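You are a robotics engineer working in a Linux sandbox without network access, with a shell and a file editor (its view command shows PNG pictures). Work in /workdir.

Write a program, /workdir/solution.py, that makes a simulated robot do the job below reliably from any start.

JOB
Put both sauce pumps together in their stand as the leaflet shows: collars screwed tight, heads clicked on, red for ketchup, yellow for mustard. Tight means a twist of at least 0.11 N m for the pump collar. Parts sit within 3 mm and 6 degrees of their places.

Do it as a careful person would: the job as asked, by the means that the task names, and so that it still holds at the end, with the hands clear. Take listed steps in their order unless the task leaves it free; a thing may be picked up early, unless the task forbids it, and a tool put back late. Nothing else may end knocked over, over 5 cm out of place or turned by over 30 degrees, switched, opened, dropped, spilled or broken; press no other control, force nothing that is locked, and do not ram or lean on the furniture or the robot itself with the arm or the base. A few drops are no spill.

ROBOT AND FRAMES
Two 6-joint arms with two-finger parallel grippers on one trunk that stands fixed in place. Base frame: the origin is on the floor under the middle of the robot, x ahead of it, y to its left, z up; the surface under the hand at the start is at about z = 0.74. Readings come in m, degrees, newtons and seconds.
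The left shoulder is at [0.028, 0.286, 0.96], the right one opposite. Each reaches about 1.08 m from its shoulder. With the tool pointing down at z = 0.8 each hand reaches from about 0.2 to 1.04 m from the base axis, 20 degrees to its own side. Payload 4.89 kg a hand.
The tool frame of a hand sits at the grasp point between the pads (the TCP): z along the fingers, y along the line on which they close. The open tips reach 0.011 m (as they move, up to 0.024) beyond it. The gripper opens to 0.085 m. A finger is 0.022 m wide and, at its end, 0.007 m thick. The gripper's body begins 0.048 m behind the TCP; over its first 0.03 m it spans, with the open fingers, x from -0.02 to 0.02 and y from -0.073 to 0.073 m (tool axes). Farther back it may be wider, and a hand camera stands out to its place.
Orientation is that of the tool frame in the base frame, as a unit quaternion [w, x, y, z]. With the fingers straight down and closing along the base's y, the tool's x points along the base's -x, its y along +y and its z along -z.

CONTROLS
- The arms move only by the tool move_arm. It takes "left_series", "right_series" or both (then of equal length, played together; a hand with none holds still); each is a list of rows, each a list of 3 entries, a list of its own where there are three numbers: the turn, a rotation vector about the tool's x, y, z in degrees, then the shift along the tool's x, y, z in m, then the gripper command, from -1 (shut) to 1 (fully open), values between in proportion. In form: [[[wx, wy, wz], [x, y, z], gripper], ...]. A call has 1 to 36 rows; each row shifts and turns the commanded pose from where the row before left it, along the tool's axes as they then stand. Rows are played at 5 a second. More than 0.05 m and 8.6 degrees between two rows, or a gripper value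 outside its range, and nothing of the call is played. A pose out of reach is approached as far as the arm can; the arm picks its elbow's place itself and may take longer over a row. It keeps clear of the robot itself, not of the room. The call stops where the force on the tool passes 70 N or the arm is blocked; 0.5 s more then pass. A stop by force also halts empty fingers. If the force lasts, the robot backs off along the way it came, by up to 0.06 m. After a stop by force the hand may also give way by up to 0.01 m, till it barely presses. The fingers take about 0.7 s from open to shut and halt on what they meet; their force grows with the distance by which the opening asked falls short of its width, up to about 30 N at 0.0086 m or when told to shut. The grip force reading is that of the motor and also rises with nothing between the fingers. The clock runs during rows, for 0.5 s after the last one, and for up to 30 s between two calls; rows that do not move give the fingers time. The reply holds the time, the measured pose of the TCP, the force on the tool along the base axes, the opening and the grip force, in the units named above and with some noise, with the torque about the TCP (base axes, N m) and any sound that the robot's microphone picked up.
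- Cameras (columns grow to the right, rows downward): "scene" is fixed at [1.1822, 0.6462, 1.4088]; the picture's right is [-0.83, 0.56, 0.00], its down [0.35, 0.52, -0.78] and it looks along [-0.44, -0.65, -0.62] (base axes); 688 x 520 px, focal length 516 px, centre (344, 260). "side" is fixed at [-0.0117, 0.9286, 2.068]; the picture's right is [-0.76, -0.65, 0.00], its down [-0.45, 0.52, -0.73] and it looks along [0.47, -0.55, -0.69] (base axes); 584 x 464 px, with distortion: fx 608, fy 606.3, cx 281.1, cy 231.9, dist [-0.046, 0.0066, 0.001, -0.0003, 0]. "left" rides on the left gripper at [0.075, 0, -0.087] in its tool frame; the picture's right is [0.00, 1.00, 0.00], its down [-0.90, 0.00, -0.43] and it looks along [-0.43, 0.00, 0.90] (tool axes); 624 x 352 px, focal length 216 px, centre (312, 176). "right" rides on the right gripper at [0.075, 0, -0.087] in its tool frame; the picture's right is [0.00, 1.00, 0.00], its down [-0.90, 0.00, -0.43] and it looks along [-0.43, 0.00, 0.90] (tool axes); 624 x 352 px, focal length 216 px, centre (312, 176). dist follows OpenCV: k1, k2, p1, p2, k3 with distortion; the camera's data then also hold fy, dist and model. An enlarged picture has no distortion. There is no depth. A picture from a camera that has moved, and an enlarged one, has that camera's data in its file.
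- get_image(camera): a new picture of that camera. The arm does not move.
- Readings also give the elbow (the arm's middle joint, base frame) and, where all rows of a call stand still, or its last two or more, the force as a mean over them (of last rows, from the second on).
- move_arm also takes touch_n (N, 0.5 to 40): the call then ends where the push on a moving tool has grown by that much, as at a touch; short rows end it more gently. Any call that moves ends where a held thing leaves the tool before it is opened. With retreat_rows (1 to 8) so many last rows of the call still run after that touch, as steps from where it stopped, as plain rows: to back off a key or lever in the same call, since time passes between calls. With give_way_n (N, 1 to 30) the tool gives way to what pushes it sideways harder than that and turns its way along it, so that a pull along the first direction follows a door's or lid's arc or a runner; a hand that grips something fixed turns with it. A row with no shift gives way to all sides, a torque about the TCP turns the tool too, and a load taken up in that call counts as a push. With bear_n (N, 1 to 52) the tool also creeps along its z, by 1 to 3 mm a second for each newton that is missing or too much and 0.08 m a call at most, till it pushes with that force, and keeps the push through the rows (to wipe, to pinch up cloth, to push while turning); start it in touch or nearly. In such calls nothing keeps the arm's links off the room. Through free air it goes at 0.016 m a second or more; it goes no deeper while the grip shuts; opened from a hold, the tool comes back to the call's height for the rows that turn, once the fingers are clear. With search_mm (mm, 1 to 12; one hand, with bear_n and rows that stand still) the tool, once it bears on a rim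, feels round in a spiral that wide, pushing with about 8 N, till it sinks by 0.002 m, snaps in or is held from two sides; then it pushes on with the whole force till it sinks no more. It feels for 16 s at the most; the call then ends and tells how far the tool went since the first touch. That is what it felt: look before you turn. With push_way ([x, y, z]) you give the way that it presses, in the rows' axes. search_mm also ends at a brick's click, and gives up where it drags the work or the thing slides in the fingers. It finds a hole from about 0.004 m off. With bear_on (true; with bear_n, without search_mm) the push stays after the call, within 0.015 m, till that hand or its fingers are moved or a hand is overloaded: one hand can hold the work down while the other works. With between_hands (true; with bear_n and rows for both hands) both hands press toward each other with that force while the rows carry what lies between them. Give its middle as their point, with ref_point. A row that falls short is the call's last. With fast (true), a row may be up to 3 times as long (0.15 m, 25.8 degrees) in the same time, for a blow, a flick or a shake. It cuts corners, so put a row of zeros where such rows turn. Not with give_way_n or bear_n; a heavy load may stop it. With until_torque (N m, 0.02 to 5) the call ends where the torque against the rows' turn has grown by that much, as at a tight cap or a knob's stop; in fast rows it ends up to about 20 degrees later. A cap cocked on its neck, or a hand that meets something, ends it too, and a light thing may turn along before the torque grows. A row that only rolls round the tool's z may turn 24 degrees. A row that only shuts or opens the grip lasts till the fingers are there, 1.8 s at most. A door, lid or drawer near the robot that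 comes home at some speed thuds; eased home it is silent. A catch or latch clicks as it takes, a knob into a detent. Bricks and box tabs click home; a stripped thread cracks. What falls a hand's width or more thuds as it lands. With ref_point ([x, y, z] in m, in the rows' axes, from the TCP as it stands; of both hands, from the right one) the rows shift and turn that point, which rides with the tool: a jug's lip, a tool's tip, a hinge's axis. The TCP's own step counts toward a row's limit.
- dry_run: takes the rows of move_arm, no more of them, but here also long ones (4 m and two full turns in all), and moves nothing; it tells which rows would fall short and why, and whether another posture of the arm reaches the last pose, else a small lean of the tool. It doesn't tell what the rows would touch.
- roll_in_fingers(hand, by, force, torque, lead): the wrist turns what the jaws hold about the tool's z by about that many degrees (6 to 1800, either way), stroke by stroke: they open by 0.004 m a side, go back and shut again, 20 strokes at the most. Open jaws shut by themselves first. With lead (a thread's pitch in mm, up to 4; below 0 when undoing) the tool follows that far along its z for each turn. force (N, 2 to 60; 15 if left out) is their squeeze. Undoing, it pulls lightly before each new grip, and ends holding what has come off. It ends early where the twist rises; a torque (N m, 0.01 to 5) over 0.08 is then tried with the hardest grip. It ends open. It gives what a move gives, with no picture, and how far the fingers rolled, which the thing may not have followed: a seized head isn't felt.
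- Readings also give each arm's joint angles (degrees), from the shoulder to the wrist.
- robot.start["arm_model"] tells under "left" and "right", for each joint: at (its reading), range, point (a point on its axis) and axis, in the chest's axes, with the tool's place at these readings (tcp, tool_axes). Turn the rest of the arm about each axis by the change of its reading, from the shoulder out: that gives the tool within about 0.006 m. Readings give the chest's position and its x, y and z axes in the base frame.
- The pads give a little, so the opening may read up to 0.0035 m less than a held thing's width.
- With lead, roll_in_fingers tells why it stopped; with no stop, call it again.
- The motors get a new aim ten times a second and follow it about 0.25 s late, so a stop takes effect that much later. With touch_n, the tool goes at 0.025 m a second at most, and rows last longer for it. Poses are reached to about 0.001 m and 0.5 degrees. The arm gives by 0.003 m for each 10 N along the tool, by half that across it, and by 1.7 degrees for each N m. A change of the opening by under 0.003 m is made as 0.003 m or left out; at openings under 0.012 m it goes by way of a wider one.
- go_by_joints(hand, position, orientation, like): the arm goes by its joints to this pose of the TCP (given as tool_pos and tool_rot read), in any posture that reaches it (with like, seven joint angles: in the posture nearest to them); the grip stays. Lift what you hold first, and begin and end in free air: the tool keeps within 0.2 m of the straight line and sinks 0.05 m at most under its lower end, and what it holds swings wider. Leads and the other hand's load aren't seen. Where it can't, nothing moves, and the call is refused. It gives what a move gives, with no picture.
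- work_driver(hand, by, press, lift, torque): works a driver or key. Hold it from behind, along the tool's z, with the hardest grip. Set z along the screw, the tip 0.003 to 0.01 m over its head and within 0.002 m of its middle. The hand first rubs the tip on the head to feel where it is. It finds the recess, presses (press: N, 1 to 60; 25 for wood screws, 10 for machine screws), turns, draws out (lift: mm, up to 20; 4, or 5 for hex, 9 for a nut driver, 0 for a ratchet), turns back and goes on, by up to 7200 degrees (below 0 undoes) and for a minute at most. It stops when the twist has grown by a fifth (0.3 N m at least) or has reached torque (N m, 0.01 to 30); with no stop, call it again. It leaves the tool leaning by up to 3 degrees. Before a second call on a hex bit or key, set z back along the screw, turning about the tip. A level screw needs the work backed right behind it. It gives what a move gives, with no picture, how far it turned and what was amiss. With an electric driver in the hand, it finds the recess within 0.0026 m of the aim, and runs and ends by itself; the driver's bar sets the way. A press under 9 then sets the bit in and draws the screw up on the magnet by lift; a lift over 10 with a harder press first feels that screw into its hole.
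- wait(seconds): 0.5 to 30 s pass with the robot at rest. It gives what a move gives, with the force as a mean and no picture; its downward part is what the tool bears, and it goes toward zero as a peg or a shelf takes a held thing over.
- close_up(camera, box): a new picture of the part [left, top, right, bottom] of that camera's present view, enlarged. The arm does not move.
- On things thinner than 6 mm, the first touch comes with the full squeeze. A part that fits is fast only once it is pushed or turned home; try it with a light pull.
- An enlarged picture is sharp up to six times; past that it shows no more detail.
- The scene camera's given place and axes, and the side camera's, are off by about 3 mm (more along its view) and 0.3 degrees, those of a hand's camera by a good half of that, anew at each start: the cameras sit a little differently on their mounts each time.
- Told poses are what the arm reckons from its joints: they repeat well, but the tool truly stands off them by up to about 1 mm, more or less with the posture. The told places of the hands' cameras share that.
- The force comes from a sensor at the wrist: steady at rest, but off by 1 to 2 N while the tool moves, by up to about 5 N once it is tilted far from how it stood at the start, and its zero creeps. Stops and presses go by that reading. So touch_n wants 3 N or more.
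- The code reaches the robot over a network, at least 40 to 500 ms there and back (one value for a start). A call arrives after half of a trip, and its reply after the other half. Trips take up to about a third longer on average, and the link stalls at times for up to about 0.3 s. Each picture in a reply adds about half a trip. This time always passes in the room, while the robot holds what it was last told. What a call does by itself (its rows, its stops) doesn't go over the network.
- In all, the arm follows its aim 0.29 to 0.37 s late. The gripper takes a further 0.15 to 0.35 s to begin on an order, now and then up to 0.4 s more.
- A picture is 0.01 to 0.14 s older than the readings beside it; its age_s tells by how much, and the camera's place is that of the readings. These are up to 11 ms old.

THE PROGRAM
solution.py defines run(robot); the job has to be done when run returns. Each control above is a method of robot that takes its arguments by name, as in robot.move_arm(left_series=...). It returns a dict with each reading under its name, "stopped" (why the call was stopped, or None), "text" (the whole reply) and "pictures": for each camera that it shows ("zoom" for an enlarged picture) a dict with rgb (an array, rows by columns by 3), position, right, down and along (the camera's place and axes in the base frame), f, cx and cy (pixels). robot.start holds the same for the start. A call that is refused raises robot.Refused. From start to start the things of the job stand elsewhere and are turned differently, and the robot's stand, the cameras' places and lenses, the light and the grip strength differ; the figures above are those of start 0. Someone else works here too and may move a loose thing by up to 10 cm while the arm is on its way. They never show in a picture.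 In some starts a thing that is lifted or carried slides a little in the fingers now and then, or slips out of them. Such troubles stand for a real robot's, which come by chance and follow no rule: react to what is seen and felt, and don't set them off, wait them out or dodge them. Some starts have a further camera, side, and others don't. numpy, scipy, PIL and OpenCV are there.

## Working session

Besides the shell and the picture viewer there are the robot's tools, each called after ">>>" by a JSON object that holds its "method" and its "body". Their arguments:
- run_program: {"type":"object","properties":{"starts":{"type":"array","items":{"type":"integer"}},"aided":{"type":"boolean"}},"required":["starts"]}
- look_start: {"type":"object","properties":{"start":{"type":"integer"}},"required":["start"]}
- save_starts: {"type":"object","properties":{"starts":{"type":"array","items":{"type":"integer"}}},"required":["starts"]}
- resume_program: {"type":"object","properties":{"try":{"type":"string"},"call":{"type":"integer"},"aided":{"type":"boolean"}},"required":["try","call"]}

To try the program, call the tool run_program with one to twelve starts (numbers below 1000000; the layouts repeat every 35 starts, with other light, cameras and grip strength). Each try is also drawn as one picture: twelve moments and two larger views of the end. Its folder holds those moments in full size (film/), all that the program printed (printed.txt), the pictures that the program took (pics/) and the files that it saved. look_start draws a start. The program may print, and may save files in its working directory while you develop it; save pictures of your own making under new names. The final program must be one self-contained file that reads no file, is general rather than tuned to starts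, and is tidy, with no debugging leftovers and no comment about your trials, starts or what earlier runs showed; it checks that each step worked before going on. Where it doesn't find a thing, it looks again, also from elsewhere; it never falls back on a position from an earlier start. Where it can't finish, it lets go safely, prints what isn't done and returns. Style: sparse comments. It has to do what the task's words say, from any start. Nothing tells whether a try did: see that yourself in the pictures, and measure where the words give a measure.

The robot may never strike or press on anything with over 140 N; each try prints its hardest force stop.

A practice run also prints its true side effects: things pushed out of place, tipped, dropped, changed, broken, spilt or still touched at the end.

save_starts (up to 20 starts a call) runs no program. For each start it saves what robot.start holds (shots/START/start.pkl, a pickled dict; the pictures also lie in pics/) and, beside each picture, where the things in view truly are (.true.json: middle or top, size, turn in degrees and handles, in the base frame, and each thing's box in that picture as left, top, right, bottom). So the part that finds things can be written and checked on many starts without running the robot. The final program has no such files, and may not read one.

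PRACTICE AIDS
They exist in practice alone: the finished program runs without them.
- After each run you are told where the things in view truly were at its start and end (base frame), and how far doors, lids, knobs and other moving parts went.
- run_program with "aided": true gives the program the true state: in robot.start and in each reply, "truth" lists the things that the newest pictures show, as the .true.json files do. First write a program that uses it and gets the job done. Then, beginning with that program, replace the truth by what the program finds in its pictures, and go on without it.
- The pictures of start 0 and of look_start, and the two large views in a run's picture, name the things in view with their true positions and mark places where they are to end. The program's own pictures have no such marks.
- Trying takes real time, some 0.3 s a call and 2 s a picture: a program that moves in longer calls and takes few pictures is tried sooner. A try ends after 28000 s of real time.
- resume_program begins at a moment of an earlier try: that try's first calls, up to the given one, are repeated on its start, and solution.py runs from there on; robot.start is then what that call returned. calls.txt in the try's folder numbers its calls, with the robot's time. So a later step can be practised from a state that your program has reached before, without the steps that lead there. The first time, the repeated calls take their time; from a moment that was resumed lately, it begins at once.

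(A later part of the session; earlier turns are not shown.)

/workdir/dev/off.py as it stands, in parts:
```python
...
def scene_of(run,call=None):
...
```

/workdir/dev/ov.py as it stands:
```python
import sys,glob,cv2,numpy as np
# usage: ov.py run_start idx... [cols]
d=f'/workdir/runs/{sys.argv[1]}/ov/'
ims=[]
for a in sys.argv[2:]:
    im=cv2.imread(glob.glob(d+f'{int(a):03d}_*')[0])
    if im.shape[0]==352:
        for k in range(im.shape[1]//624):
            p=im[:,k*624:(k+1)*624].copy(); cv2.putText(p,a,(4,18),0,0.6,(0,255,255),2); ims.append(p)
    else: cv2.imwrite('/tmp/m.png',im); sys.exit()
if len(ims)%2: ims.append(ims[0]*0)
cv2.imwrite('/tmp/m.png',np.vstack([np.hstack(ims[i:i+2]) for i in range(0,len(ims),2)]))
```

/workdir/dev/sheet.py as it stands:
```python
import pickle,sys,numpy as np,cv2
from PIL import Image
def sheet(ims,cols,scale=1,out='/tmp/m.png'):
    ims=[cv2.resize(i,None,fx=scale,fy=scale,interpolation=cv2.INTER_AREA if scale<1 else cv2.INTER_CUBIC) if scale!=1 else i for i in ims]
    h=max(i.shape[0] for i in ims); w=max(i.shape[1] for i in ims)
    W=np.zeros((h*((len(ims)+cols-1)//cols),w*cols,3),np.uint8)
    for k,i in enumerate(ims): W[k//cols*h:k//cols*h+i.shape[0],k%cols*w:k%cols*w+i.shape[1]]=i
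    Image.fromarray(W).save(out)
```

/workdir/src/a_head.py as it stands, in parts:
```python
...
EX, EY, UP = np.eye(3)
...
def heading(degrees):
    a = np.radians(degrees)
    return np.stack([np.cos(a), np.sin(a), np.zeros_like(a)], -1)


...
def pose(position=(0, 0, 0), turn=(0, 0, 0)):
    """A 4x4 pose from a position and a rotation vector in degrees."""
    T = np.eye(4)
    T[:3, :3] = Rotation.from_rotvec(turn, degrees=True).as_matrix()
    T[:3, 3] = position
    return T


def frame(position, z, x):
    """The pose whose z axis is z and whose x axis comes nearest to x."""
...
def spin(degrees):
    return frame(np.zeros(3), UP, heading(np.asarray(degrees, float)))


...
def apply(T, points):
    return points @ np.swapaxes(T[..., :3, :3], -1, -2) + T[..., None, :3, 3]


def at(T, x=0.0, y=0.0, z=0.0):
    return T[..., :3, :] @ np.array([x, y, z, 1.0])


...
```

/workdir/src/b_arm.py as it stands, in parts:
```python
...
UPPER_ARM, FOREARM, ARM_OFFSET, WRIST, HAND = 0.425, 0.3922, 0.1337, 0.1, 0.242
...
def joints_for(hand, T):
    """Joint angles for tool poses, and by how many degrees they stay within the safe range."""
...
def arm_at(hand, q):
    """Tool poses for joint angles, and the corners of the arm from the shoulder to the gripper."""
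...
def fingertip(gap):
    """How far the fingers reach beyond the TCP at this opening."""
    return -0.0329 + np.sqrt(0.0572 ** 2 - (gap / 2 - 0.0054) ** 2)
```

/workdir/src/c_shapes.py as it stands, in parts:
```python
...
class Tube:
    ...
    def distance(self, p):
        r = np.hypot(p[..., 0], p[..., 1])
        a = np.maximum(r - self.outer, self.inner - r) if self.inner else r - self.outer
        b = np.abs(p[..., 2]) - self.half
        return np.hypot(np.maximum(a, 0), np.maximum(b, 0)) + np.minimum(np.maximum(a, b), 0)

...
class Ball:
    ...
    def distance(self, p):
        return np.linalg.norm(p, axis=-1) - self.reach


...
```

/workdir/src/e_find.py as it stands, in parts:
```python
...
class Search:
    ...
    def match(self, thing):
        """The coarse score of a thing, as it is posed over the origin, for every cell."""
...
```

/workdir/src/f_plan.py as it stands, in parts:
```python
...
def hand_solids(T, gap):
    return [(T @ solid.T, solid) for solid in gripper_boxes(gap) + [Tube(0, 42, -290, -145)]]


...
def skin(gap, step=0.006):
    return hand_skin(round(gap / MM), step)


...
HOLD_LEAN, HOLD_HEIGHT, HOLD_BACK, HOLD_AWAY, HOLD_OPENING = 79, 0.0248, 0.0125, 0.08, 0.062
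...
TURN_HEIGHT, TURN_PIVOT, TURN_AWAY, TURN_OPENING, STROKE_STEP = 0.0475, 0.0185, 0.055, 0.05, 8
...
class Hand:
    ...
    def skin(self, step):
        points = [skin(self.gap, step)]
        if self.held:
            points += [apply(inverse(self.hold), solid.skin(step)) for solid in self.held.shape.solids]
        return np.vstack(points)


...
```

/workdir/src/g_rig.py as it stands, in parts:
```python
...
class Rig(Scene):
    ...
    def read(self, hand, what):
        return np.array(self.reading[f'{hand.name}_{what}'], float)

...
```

```bash
cd /workdir; grep -A42 '=== collar red' runs/023_start30/log.txt | cut -c1-210
```

```text
  === collar red
   call 259 cpu 44
    grasp right collar at [ 881.3 -161.2  755.9] tilt 0 lean 10/10 low 1.5 open 55
    #88 inspect collar s0.01 seen 0.55 judged 0.01 moved [-0.1  0.4  0. ] 0.0d tilt 0.1 TRUE err [35.2 42.2 -0.1] tilt 0
  TROUBLE [262 t491.2] Missing: the collar is not where it was
  #89 survey right  0.44; stand 0.39; leafle 0.42; head 0.55; collar 0.36 t20; left b 0.51; jar 0.57; cover 0.57; barrel 0.44; ball 0.57; spring 0.38; plunge 0.54; jar 0.54; cover 0.50; barrel 0.39; ball 0.29; 
    grasp right collar at [ 844.3 -202.1  756.3] tilt 0 lean 10/10 low 1.5 open 55
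    #90 inspect collar s0.47 seen 0.66 judged 0.39 moved [-0.2  0.2  0.3] 0.0d tilt 0.1 TRUE err [-1.8  1.1  0.5] tilt 0
  shut 40.1 for 39.0
    #91 landmark barrel s0.64 seen 0.44 moved [-0.2  0.4  0. ] 0.0d tilt 0.0 TRUE err [-0.6  0.4  0. ] tilt 0
    #92 twin barrel s0.58 seen 0.37 moved [ 0.5  0.5 -0.6] 0.0d tilt 0.0 TRUE err [-0.1  1.  -0.6] tilt 0
    #93 stem plunger s0.50 seen 0.54 moved [ 0.1  0.   0. ] 0.5d tilt 1.6 TRUE err [-1.1  0.9 -0. ] tilt 2
    #94 part collar s0.45 seen 0.81 moved [ 0.2 -0.4 -0.4] 0.4d tilt 0.5 TRUE err [-0.6  0.2 -0.5] tilt 0
    [299 t552.0] right at [860.7  -3.  894.6] F [-0.8  0.1  0.1] gap 40.1 {'touch_n': 5} stopped in row 29 (right hand): the force on the tool changed by as mu []
  lowered: short 3.8 of depth 50.5, drop 0.0
    #95 landmark barrel s0.14 seen 0.44 moved [-0.7 -1.1  0. ] 0.0d tilt 0.0 TRUE err [ -3.2   0.3 -64. ] tilt 0
    #96 twin barrel s0.14 seen 0.37 moved [ 0.   0.6 -0.3] 0.0d tilt 0.0 TRUE err [ -2.6   2.  -64.3] tilt 0
  TROUBLE [303 t556.6] Missing: the barrel is not where it was
    [304 t558.6] right at [ 913.8 -165.5  981.4] F [ 0.4  0.4  0.4] gap 0.0 {} stopped in row 4 (right hand): the held thing left the tool; the comma []
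  TROUBLE [304 t558.6] Missing: the collar has slipped out
  #97 survey right  0.44; stand 0.39; leafle 0.42; head 0.55; collar 0.36 t20; left b 0.51; head 0.58; jar 0.57; cover 0.57; barrel 0.44; ball 0.57; spring 0.38; plunge 0.54; jar 0.54; cover 0.50; barrel 0.39; 
  #98 survey right  0.44; stand 0.39; leafle 0.42; head 0.55; collar 0.36 t20; left b 0.51; head 0.58; jar 0.57; cover 0.57; barrel 0.44; ball 0.57; spring 0.38; plunge 0.54; jar 0.54; cover 0.50; barrel 0.39; 
    #99 landmark barrel s0.22 seen 0.20 moved [-0.1  0.5  0. ] 0.0d tilt 0.0 TRUE err [-2.7  1.   0. ] tilt 0
    #100 twin barrel s0.11 seen 0.18 moved [ 0.5  0.6 -0.3] 0.0d tilt 0.0 TRUE err [-2.1  1.  -0.3] tilt 0
  TROUBLE [358 t613.7] Missing: the barrel is not where it was
  #101 survey right  0.44; stand 0.39; leafle 0.42; head 0.55; collar 0.36 t20; left b 0.51; head 0.58; collar 0.00; jar 0.57; cover 0.57; barrel 0.44; ball 0.57; spring 0.38; plunge 0.54; jar 0.54; cover 0.50;
    grasp left collar at [864.3  -1.8 873.2] tilt 0 lean 10/10 low 1.5 open 55
    #102 inspect collar s0.42 seen 0.61 judged 0.34 moved [ 0.1 -0.1 -0.1] 0.1d tilt 0.2 TRUE err [-0.6  0.1  0.1] tilt 0
  shut 39.1 for 39.0
    #103 landmark barrel s0.12 seen 0.47 moved [-0.5 -0.2  0. ] 0.0d tilt 0.0 TRUE err [ -2.    1.2 -64. ] tilt 0
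    #104 twin barrel s0.15 seen 0.39 moved [ 0.2 -0.4 -0.2] 0.0d tilt 0.0 TRUE err [ -1.3   1.1 -64.2] tilt 0
  TROUBLE [394 t660.1] Missing: the barrel is not where it was
  #105 survey right  0.44; stand 0.39; leafle 0.42; head 0.55; collar 0.36 t20; left b 0.51; head 0.58; jar 0.57; cover 0.57; barrel 0.44; ball 0.57; spring 0.38; plunge 0.54; jar 0.54; cover 0.50; barrel 0.39;
    [422 t693.2] left at [863.   -1.8 974.7] F [-0.4 -1.2 -0.6] gap 38.4 {'touch_n': 5} stopped in row 3 (left hand): the force on the tool changed by as much []
    #106 landmark barrel s0.18 seen 0.48 moved [-1.2 -0.   0. ] 0.0d tilt 0.0 TRUE err [-16.7   4.4 -86. ] tilt 14
    #107 twin barrel s0.15 seen 0.43 moved [ 0.4 -2.5 -0.2] 0.0d tilt 0.0 TRUE err [-15.1   2.  -86.2] tilt 14
  TROUBLE [424 t693.2] Missing: the barrel is not where it was
    [425 t697.1] right at [ 769.9 -644.7 1053. ] F [ 0.1  0.6  0. ] gap 84.7 {}  []
    [432 t705.4] left at [  569.2   164.7  1046.8] F [ 0.3 -0.6 -1.5] gap 37.9 {}  []
  #108 survey right  0.44; stand 0.39; leafle 0.42; head 0.55; collar 0.36 t21; left b 0.51; head 0.58; jar 0.57; cover 0.57; barrel 0.44; ball 0.57; spring 0.38; plunge 0.54; jar 0.54; cover 0.50; barrel 0.39;
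    [452 t727.2] left at [861.8  -2.8 974.5] F [-0.6 -0.7 -0.5] gap 37.9 {'touch_n': 5} stopped in row 3 (left hand): the force on the tool changed by as much []
    #109 landmark barrel s0.17 seen 0.48 moved [-1.1  0.   0. ] 0.0d tilt 0.0 TRUE err [-14.7   4.4 -85. ] tilt 14
    #110 twin barrel s0.11 seen 0.38 moved [ 0.1 -1.6 -0.6] 0.0d tilt 0.0 TRUE err [-13.5   2.8 -85.6] tilt 14
```

```bash
cd /workdir; export OMP_NUM_THREADS=1 OPENBLAS_NUM_THREADS=1; cat > /tmp/a.py <<'EOF'
exec(open('/workdir/dev/off.py').read())
import re
for d in sorted(glob.glob('/workdir/runs/02[23]_start*')):
    L=open(d+'/log.txt').read().split('\n'); seen=set(); run=os.path.basename(d)
    try: sc=scene_of(run)
    except Exception: continue
    for i,l in enumerate(L):
        if '=== collar' in l: p=sc.pumps['yellow' in l]
        m=re.match(r'\s+holder (\w+) way (-?\d+)',l)
        if not m or (p.colour,m[0]) in seen: continue
        seen.add((p.colour,m[0])); h,way=m[1],int(m[2])
        res='LEANT' if 'leant' in ''.join(L[i:i+6]) else 'body' if 'body' in L[i+1] else 'ok'
        level=heading(way)*np.sin(np.radians(HOLD_LEAN))-UP*np.cos(np.radians(HOLD_LEAN))
        T=frame(p.parts['cover'].T[:3,3]+UP*HOLD_HEIGHT-level*HOLD_BACK,level,-UP)
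        q=joints_for(h,T)[0]; C=arm_at(h,q)[1]
        print(run,h,way,res,q.round().astype(int),*[np.rint(c*1000).astype(int) for c in C[1:4]])
EOF
python3 /tmp/a.py; ls runs/023_start7/film
```

```text
022_start0 right -30 body [ 38  73  61 196 156  25] [ 380 -169 1083] [603   6 812] [520 111 812]
022_start15 right -20 ok [ 44  84  37 186 152  22] [ 362 -125 1008] [604 112 809] [510 207 809]
022_start3 right -30 body [ 39  82  40 183 157  27] [ 385 -153 1019] [642  59 813] [557 163 813]
022_start8 right -20 ok [ 45  72  65 202 153  22] [ 344 -134 1094] [534  58 810] [439 152 810]
022_start8 right 110 ok [   2   54   70   67   21 -149] [ 405 -406 1208] [ 727 -393  985] [ 722 -259  985]
023_start0 left -110 ok [   3   66   46   55   21 -149] [ 448  403 1134] [810 387 984] [804 253 984]
023_start0 right 110 ok [  -4   60   58   54   26 -156] [ 426 -443 1174] [ 772 -466  990] [ 780 -332  990]
023_start13 right 100 ok [  -7   45   89   78   20 -148] [ 360 -458 1258] [ 639 -494  984] [ 655 -361  984]
023_start13 left -120 ok [   6   57   64   57   26 -157] [ 413  384 1193] [747 350 991] [734 217 991]
023_start15 right 0 LEANT [ 40  75  58 209 129   9] [ 373 -155 1070] [592  31 803] [506 133 803]
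023_start15 left 10 LEANT [ 31  66  82 223 130   9] [ 393  222 1135] [573 115 803] [505   0 803]
023_start25 left -110 ok [   0   65   47   52   22 -152] [ 447  418 1136] [809 415 987] [808 282 987]
023_start25 right 110 ok [  -2   65   47   50   24 -155] [ 446 -434 1137] [ 809 -446  989] [ 814 -313  989]
023_start26 left -110 ok [   7   72   34   56   17 -141] [ 462  374 1089] [836 331 977] [821 198 977]
023_start26 left 0 LEANT [ 42  73  62 210 131  10] [ 362  147 1081] [568 -38 804] [ 478 -138  804]
023_start29 left -120 ok [   6   69   39   44   26 -157] [ 455  378 1111] [826 338 991] [812 205 991]
023_start29 right 60 LEANT [  6  57 115 244  38 -15] [ 413 -381 1194] [ 468 -374  805] [ 454 -242  805]
023_start29 left -70 LEANT [  9  58 109 234  31 -19] [ 414  365 1188] [507 351 808] [487 219 808]
023_start3 right 0 LEANT [ 33  72  66 215 122   7] [ 398 -199 1094] [617 -56 803] [544  56 803]
023_start3 left 0 LEANT [ 32  70  70 217 121   7] [ 399  208 1103] [613  74 803] [542 -40 803]
023_start4 left -110 ok [   0   64   49   53   23 -153] [ 443  422 1144] [803 424 988] [804 291 988]
023_start4 right 110 ok [  -1   63   51   53   24 -154] [ 440 -427 1150] [ 797 -434  988] [ 800 -300  988]
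023_start5 left -110 ok [  -2   56   67   61   24 -154] [ 410  429 1200] [740 438 989] [744 304 989]
023_start5 right 110 ok [   0   55   68   63   22 -152] [ 409 -418 1203] [ 736 -417  987] [ 736 -283  987]
023_start7 right 0 LEANT [ 38  72  65 213 127   8] [ 381 -173 1089] [594 -10 803] [512  96 803]
00_0s.png
01_27s.png
02_75s.png
03_121s.png
04_155s.png
05_197s.png
06_251s.png
07_315s.png
08_396s.png
09_546s.png
10_674s.png
11_806s.png
```

```bash
cd /workdir; export OMP_NUM_THREADS=1 OPENBLAS_NUM_THREADS=1; python3 - <<'EOF'
exec(open('/workdir/dev/off.py').read())
for HL,HH,HB in ((79,.0248,.0125),(75,.0248,.0125),(72,.0248,.0125),(72,.0242,.0145),(72,.0235,.0165),(70,.024,.0165)):
    level=heading(0.)*np.sin(np.radians(HL))-UP*np.cos(np.radians(HL))
    hold=frame(UP*HH-level*HB,level,-UP); arm=hand_solids(hold,0.044)
    low=min(apply(hold,skin(g,0.002))[np.linalg.norm(apply(hold,skin(g,0.002))[:,:2],axis=1)<0.046][:,2].min() for g in (0.044,0.062))
    P=frame(UP*TURN_HEIGHT,-UP,-EX)@spin(np.arange(0,180,15))@pose(-UP*TURN_PIVOT)
    print(HL,HH,HB,'low',round(low*1000,1),'tip x',round(at(hold,z=fingertip(0.044))[0]*1000,1),'wrist z',round(at(hold,z=-HAND)[2]*1000))
    for g in (0.039,0.05): print('    ',(distance(apply(P,skin(g,0.002)),arm[:8]).min(1)*1000).round(1))
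EOF
```

```text
79 0.0248 0.0125 low 12.6 tip x 9.2 wrist z 73
     [ 5.6  4.3  4.1  4.2  3.8  5.1 11.1  5.1  3.8  4.2  4.1  4.3]
     [ 7.3  5.7  1.8  1.7  1.4  3.9 11.1  3.9  1.4  1.7  1.8  5.7]
75 0.0248 0.0125 low 12.3 tip x 9.0 wrist z 91
     [ 4.7  3.   2.7  2.8  2.3  4.5 11.   4.5  2.3  2.8  2.7  3. ]
     [ 6.3  4.2  0.2  0.5 -0.3  3.  11.   3.  -0.3  0.5  0.2  4.2]
72 0.0248 0.0125 low 12.1 tip x 8.9 wrist z 103
     [ 4.   1.9  1.7  1.7  1.2  4.4 11.   4.4  1.2  1.7  1.7  1.9]
     [ 5.6  3.1 -0.8 -0.3 -0.4  3.  11.   3.  -0.4 -0.3 -0.8  3.1]
72 0.0242 0.0145 low 12.1 tip x 7.0 wrist z 103
     [ 4.5  2.5  2.1  2.2  1.6  4.7 11.   4.7  1.6  2.2  2.1  2.5]
     [ 6.2  3.7 -0.1  1.1  0.3  3.  11.   3.   0.3  1.1 -0.1  3.7]
72 0.0235 0.0165 low 12.0 tip x 5.1 wrist z 103
     [ 5.2  3.1  2.7  2.9  2.3  5.2 11.   5.2  2.3  2.9  2.7  3.1]
     [ 6.8  4.3  1.   2.   1.8  3.  11.   3.   1.8  2.   1.   4.3]
70 0.024 0.0165 low 12.5 tip x 5.0 wrist z 112
     [ 4.2  1.9  1.6  1.7  1.1  4.6 11.   4.6  1.1  1.7  1.6  1.9]
     [ 5.8  3.   0.5  0.6  0.5  3.  11.   3.   0.5  0.6  0.5  3. ]
```

```bash
cd /workdir; python3 dev/ov.py 023_start30 94 95 96; cp /tmp/m.png /tmp/m1.png; grep -n -E "force stop|70 N|leant" runs/023_start*/log.txt | grep -v -E "start(3|7|15|29)/" | cut -c1-250 | head
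```

```text
runs/023_start26/log.txt:231:    [340 t714.9] left at [ 733.9 -155.5  857.1] F [-1.3  0.5  1.7] gap 62.4 {'touch_n': 5}  ['the left forearm leant on something, up to 30 N']
runs/023_start26/log.txt:232:    [341 t716.9] left at [ 734.  -155.   858.5] F [-2.1 -0.8  9.3] gap 43.2 {}  ['the left forearm leant on something, up to 26 N']
runs/023_start26/log.txt:234:    [342 t722.1] right at [ 746.7 -154.9  948.5] F [ 0.3 -0.3 -0.2] gap 51.7 {}  ['the left forearm leant on something, up to 17 N']
runs/023_start26/log.txt:236:    [344 t725.9] right at [ 748.2 -154.9  893.9] F [ 0.3  0.  -0.3] gap 51.7 {'touch_n': 5}  ['the left forearm leant on something, up to 19 N']
runs/023_start26/log.txt:237:    [345 t727.1] right at [ 748.5 -155.3  893.4] F [ 0.4  0.1 -1.1] gap 51.7 {}  ['the left forearm leant on something, up to 19 N']
runs/023_start26/log.txt:238:    [346 t729.2] right at [ 748.3 -154.7  894.3] F [-0.1 -1.2  0.2] gap 39.9 {}  ['the left forearm leant on something, up to 21 N']
runs/023_start26/log.txt:240:    [347 t735.1] right at [ 748.5 -154.9  892.9] F [ 1.   0.8  1.1] gap 39.9 {'until_torque': 0.08} stopped in row 25 (right hand): the torque grew by the amount asked; t ['the left forearm leant on something, up to 24 N'
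runs/023_start26/log.txt:242:    [348 t736.5] right at [ 748.7 -155.   892.9] F [ 0.6  0.4 -0.4] gap 39.9 {}  ['the left forearm leant on something, up to 10 N']
runs/023_start26/log.txt:244:    [349 t737.8] right at [ 748.7 -155.   892.8] F [ 0.5  0.3 -0.6] gap 39.9 {}  ['the left forearm leant on something, up to 8 N']
runs/023_start26/log.txt:246:    [350 t739.2] right at [ 748.7 -155.   892.8] F [ 0.4  0.1 -0.3] gap 39.9 {}  ['the left forearm leant on something, up to 8 N']
```

View /tmp/m1.png

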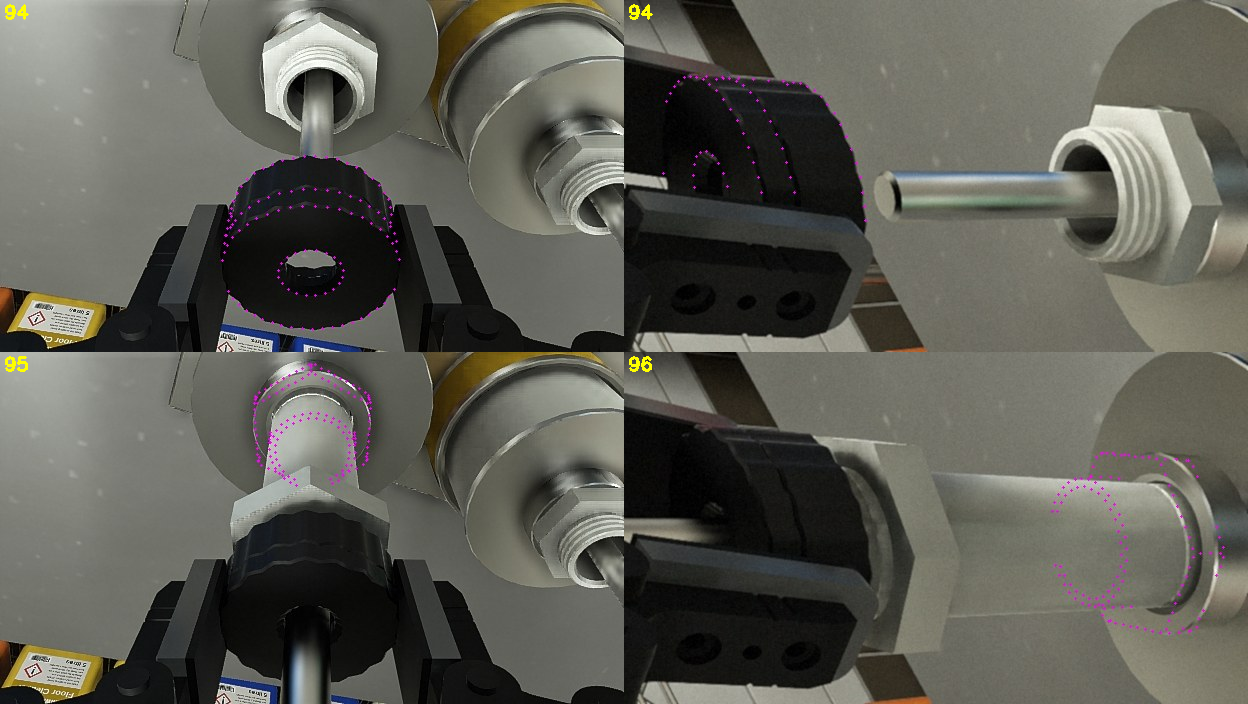

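```bash
cd /workdir; ls; wc -l src/*.py; cat src/a_head.py src/b_arm.py
```

```text
__pycache__
bak
dev
pics
runs
shots
solution.py
src
start0
tr.py
  113 src/a_head.py
   56 src/b_arm.py
  228 src/c_shapes.py
  166 src/d_see.py
  216 src/e_find.py
  433 src/f_plan.py
  168 src/g_rig.py
  493 src/h_job.py
 1873 total
"""Assembles two sauce pumps in their stand, using the hand cameras and the wrist force sensors."""
from collections import namedtuple
from contextlib import contextmanager, suppress
from functools import lru_cache
from itertools import cycle

import cv2
import numpy as np
from scipy.spatial.transform import Rotation

MM = 0.001
TABLE = 0.74
OPEN = 0.085
EX, EY, UP = np.eye(3)
SIDE = {'left': 1, 'right': -1}
OTHER = {'left': 'right', 'right': 'left'}


class Trouble(Exception):
    """A step did not work."""


class Missing(Trouble):
    """A thing is not where it was thought to be."""


# ---------------------------------------------------------------- poses

def unit(v):
    v = np.asarray(v, float)
    return v / np.maximum(np.linalg.norm(v, axis=-1, keepdims=True), 1e-12)


def dot(a, b):
    return np.sum(a * b, axis=-1)


def heading(degrees):
    a = np.radians(degrees)
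    return np.stack([np.cos(a), np.sin(a), np.zeros_like(a)], -1)


def bearing(v):
    return np.degrees(np.arctan2(v[..., 1], v[..., 0]))


def wrap(degrees, period=360):
    return (degrees + period / 2) % period - period / 2


def angle(a, b):
    return np.degrees(np.arccos(np.clip(dot(unit(a), unit(b)), -1, 1)))


def pose(position=(0, 0, 0), turn=(0, 0, 0)):
    """A 4x4 pose from a position and a rotation vector in degrees."""
    T = np.eye(4)
    T[:3, :3] = Rotation.from_rotvec(turn, degrees=True).as_matrix()
    T[:3, 3] = position
    return T


def frame(position, z, x):
    """The pose whose z axis is z and whose x axis comes nearest to x."""
    position, z, x = np.broadcast_arrays(position, unit(z), x)
    x = unit(x - z * dot(z, x)[..., None])
    T = np.zeros(z.shape[:-1] + (4, 4))
    T[..., :3, :], T[..., 3, 3] = np.stack([x, np.cross(z, x), z, position], -1), 1
    return T


def spin(degrees):
    return frame(np.zeros(3), UP, heading(np.asarray(degrees, float)))


def inverse(T):
    return np.linalg.inv(T)


def apply(T, points):
    return points @ np.swapaxes(T[..., :3, :3], -1, -2) + T[..., None, :3, 3]


def at(T, x=0.0, y=0.0, z=0.0):
    return T[..., :3, :] @ np.array([x, y, z, 1.0])


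def shifted(T, shift):
    T = T.copy()
    T[..., :3, 3] += shift
    return T


def turned(T, point, turn):
    """T turned about a point by a rotation vector, both in the base frame."""
    return pose(point, turn) @ shifted(T, -np.asarray(point))


def turn_between(A, B):
    return Rotation.from_matrix(A[:3, :3].T @ B[:3, :3]).as_rotvec(degrees=True)


def close(A, B, shift, turn):
    return np.linalg.norm(A[:3, 3] - B[:3, 3]) < shift and np.linalg.norm(turn_between(A, B)) < turn


def line(A, B, step=0.04, turn=8.0):
    """Poses on the straight way from A to B, without A."""
    shift, rotvec = B[:3, 3] - A[:3, 3], turn_between(A, B)
    n = int(max(1, np.ceil(np.linalg.norm(shift) / step), np.ceil(np.linalg.norm(rotvec) / turn)))
    return [shifted(A @ pose(turn=rotvec * k / n), shift * k / n) for k in range(1, n + 1)]


# ---------------------------------------------------------------- the arms

UPPER_ARM, FOREARM, ARM_OFFSET, WRIST, HAND = 0.425, 0.3922, 0.1337, 0.1, 0.242
JOINT_LOW = np.array([-120, -60, 14, -55, 12, -170])
JOINT_HIGH = np.array([120, 100, 150, 262, 168, 170])


def shoulder(hand):
    return np.array([0.06, 0.42 * SIDE[hand], 0.96])


def joints_for(hand, T):
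    """Joint angles for tool poses, and by how many degrees they stay within the safe range."""
    side, x, z = SIDE[hand], T[..., :3, 0], T[..., :3, 2]
    wrist = T[..., :3, 3] - HAND * z - shoulder(hand)
    radius = np.hypot(wrist[..., 0], wrist[..., 1])
    pan = bearing(wrist) + side * np.degrees(np.arcsin(np.minimum(ARM_OFFSET / radius, 1)))
    out, across = heading(pan), heading(pan + 90)
    link = unit(np.cross(z, across))
    far, high = dot(wrist - WRIST * link, out), (wrist - WRIST * link)[..., 2]
    bend = (far ** 2 + high ** 2 - UPPER_ARM ** 2 - FOREARM ** 2) / (2 * UPPER_ARM * FOREARM)
    elbow = np.arccos(np.clip(bend, -1, 1))
    lift = np.arctan2(far, high) - np.arctan2(FOREARM * np.sin(elbow), UPPER_ARM + FOREARM * np.cos(elbow))
    pitch = np.arctan2(link[..., 2], dot(link, out))
    swing = np.pi / 2 + side * np.arcsin(np.clip(dot(z, across), -1, 1))
    roll = side * np.arctan2(dot(np.cross(link, x), z), -dot(link, x))
    q = np.degrees(np.stack([-side * np.radians(pan), lift, elbow, lift + elbow + pitch, swing, roll], -1))
    off_forearm = 136 + 0.35 * np.abs(q[..., 3] - 180) - q[..., 4]
    return q, np.minimum(np.minimum(q - JOINT_LOW, JOINT_HIGH - q).min(-1), off_forearm)


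def arm_at(hand, q):
    """Tool poses for joint angles, and the corners of the arm from the shoulder to the gripper."""
    side = SIDE[hand]
    out, across = heading(-side * q[..., 0]), heading(90 - side * q[..., 0])
    _, lift, elbow, wrist, swing, roll = np.moveaxis(np.radians(q)[..., None], -2, 0)
    pitch, swing, roll = wrist - lift - elbow, side * (swing - np.pi / 2), side * roll
    first = shoulder(hand) + UPPER_ARM * (np.sin(lift) * out + np.cos(lift) * UP)
    second = first + FOREARM * (np.sin(lift + elbow) * out + np.cos(lift + elbow) * UP)
    third = second - side * ARM_OFFSET * across
    link = np.cos(pitch) * out + np.sin(pitch) * UP
    z = np.cos(swing) * np.cross(across, link) + np.sin(swing) * across
    x = -np.cos(roll) * link + np.sin(roll) * np.cross(z, link)
    fourth = third + WRIST * link
    T = np.zeros(q.shape[:-1] + (4, 4))
    T[..., :3, :] = np.stack([x, np.cross(z, x), z, fourth + HAND * z], -1)
    T[..., 3, 3] = 1
    corners = [shoulder(hand) + 0 * z, first, second, third, fourth, fourth + 0.1 * z]
    return T, np.stack(corners, -2)


def fingertip(gap):
    """How far the fingers reach beyond the TCP at this opening."""
    return -0.0329 + np.sqrt(0.0572 ** 2 - (gap / 2 - 0.0054) ** 2)
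```

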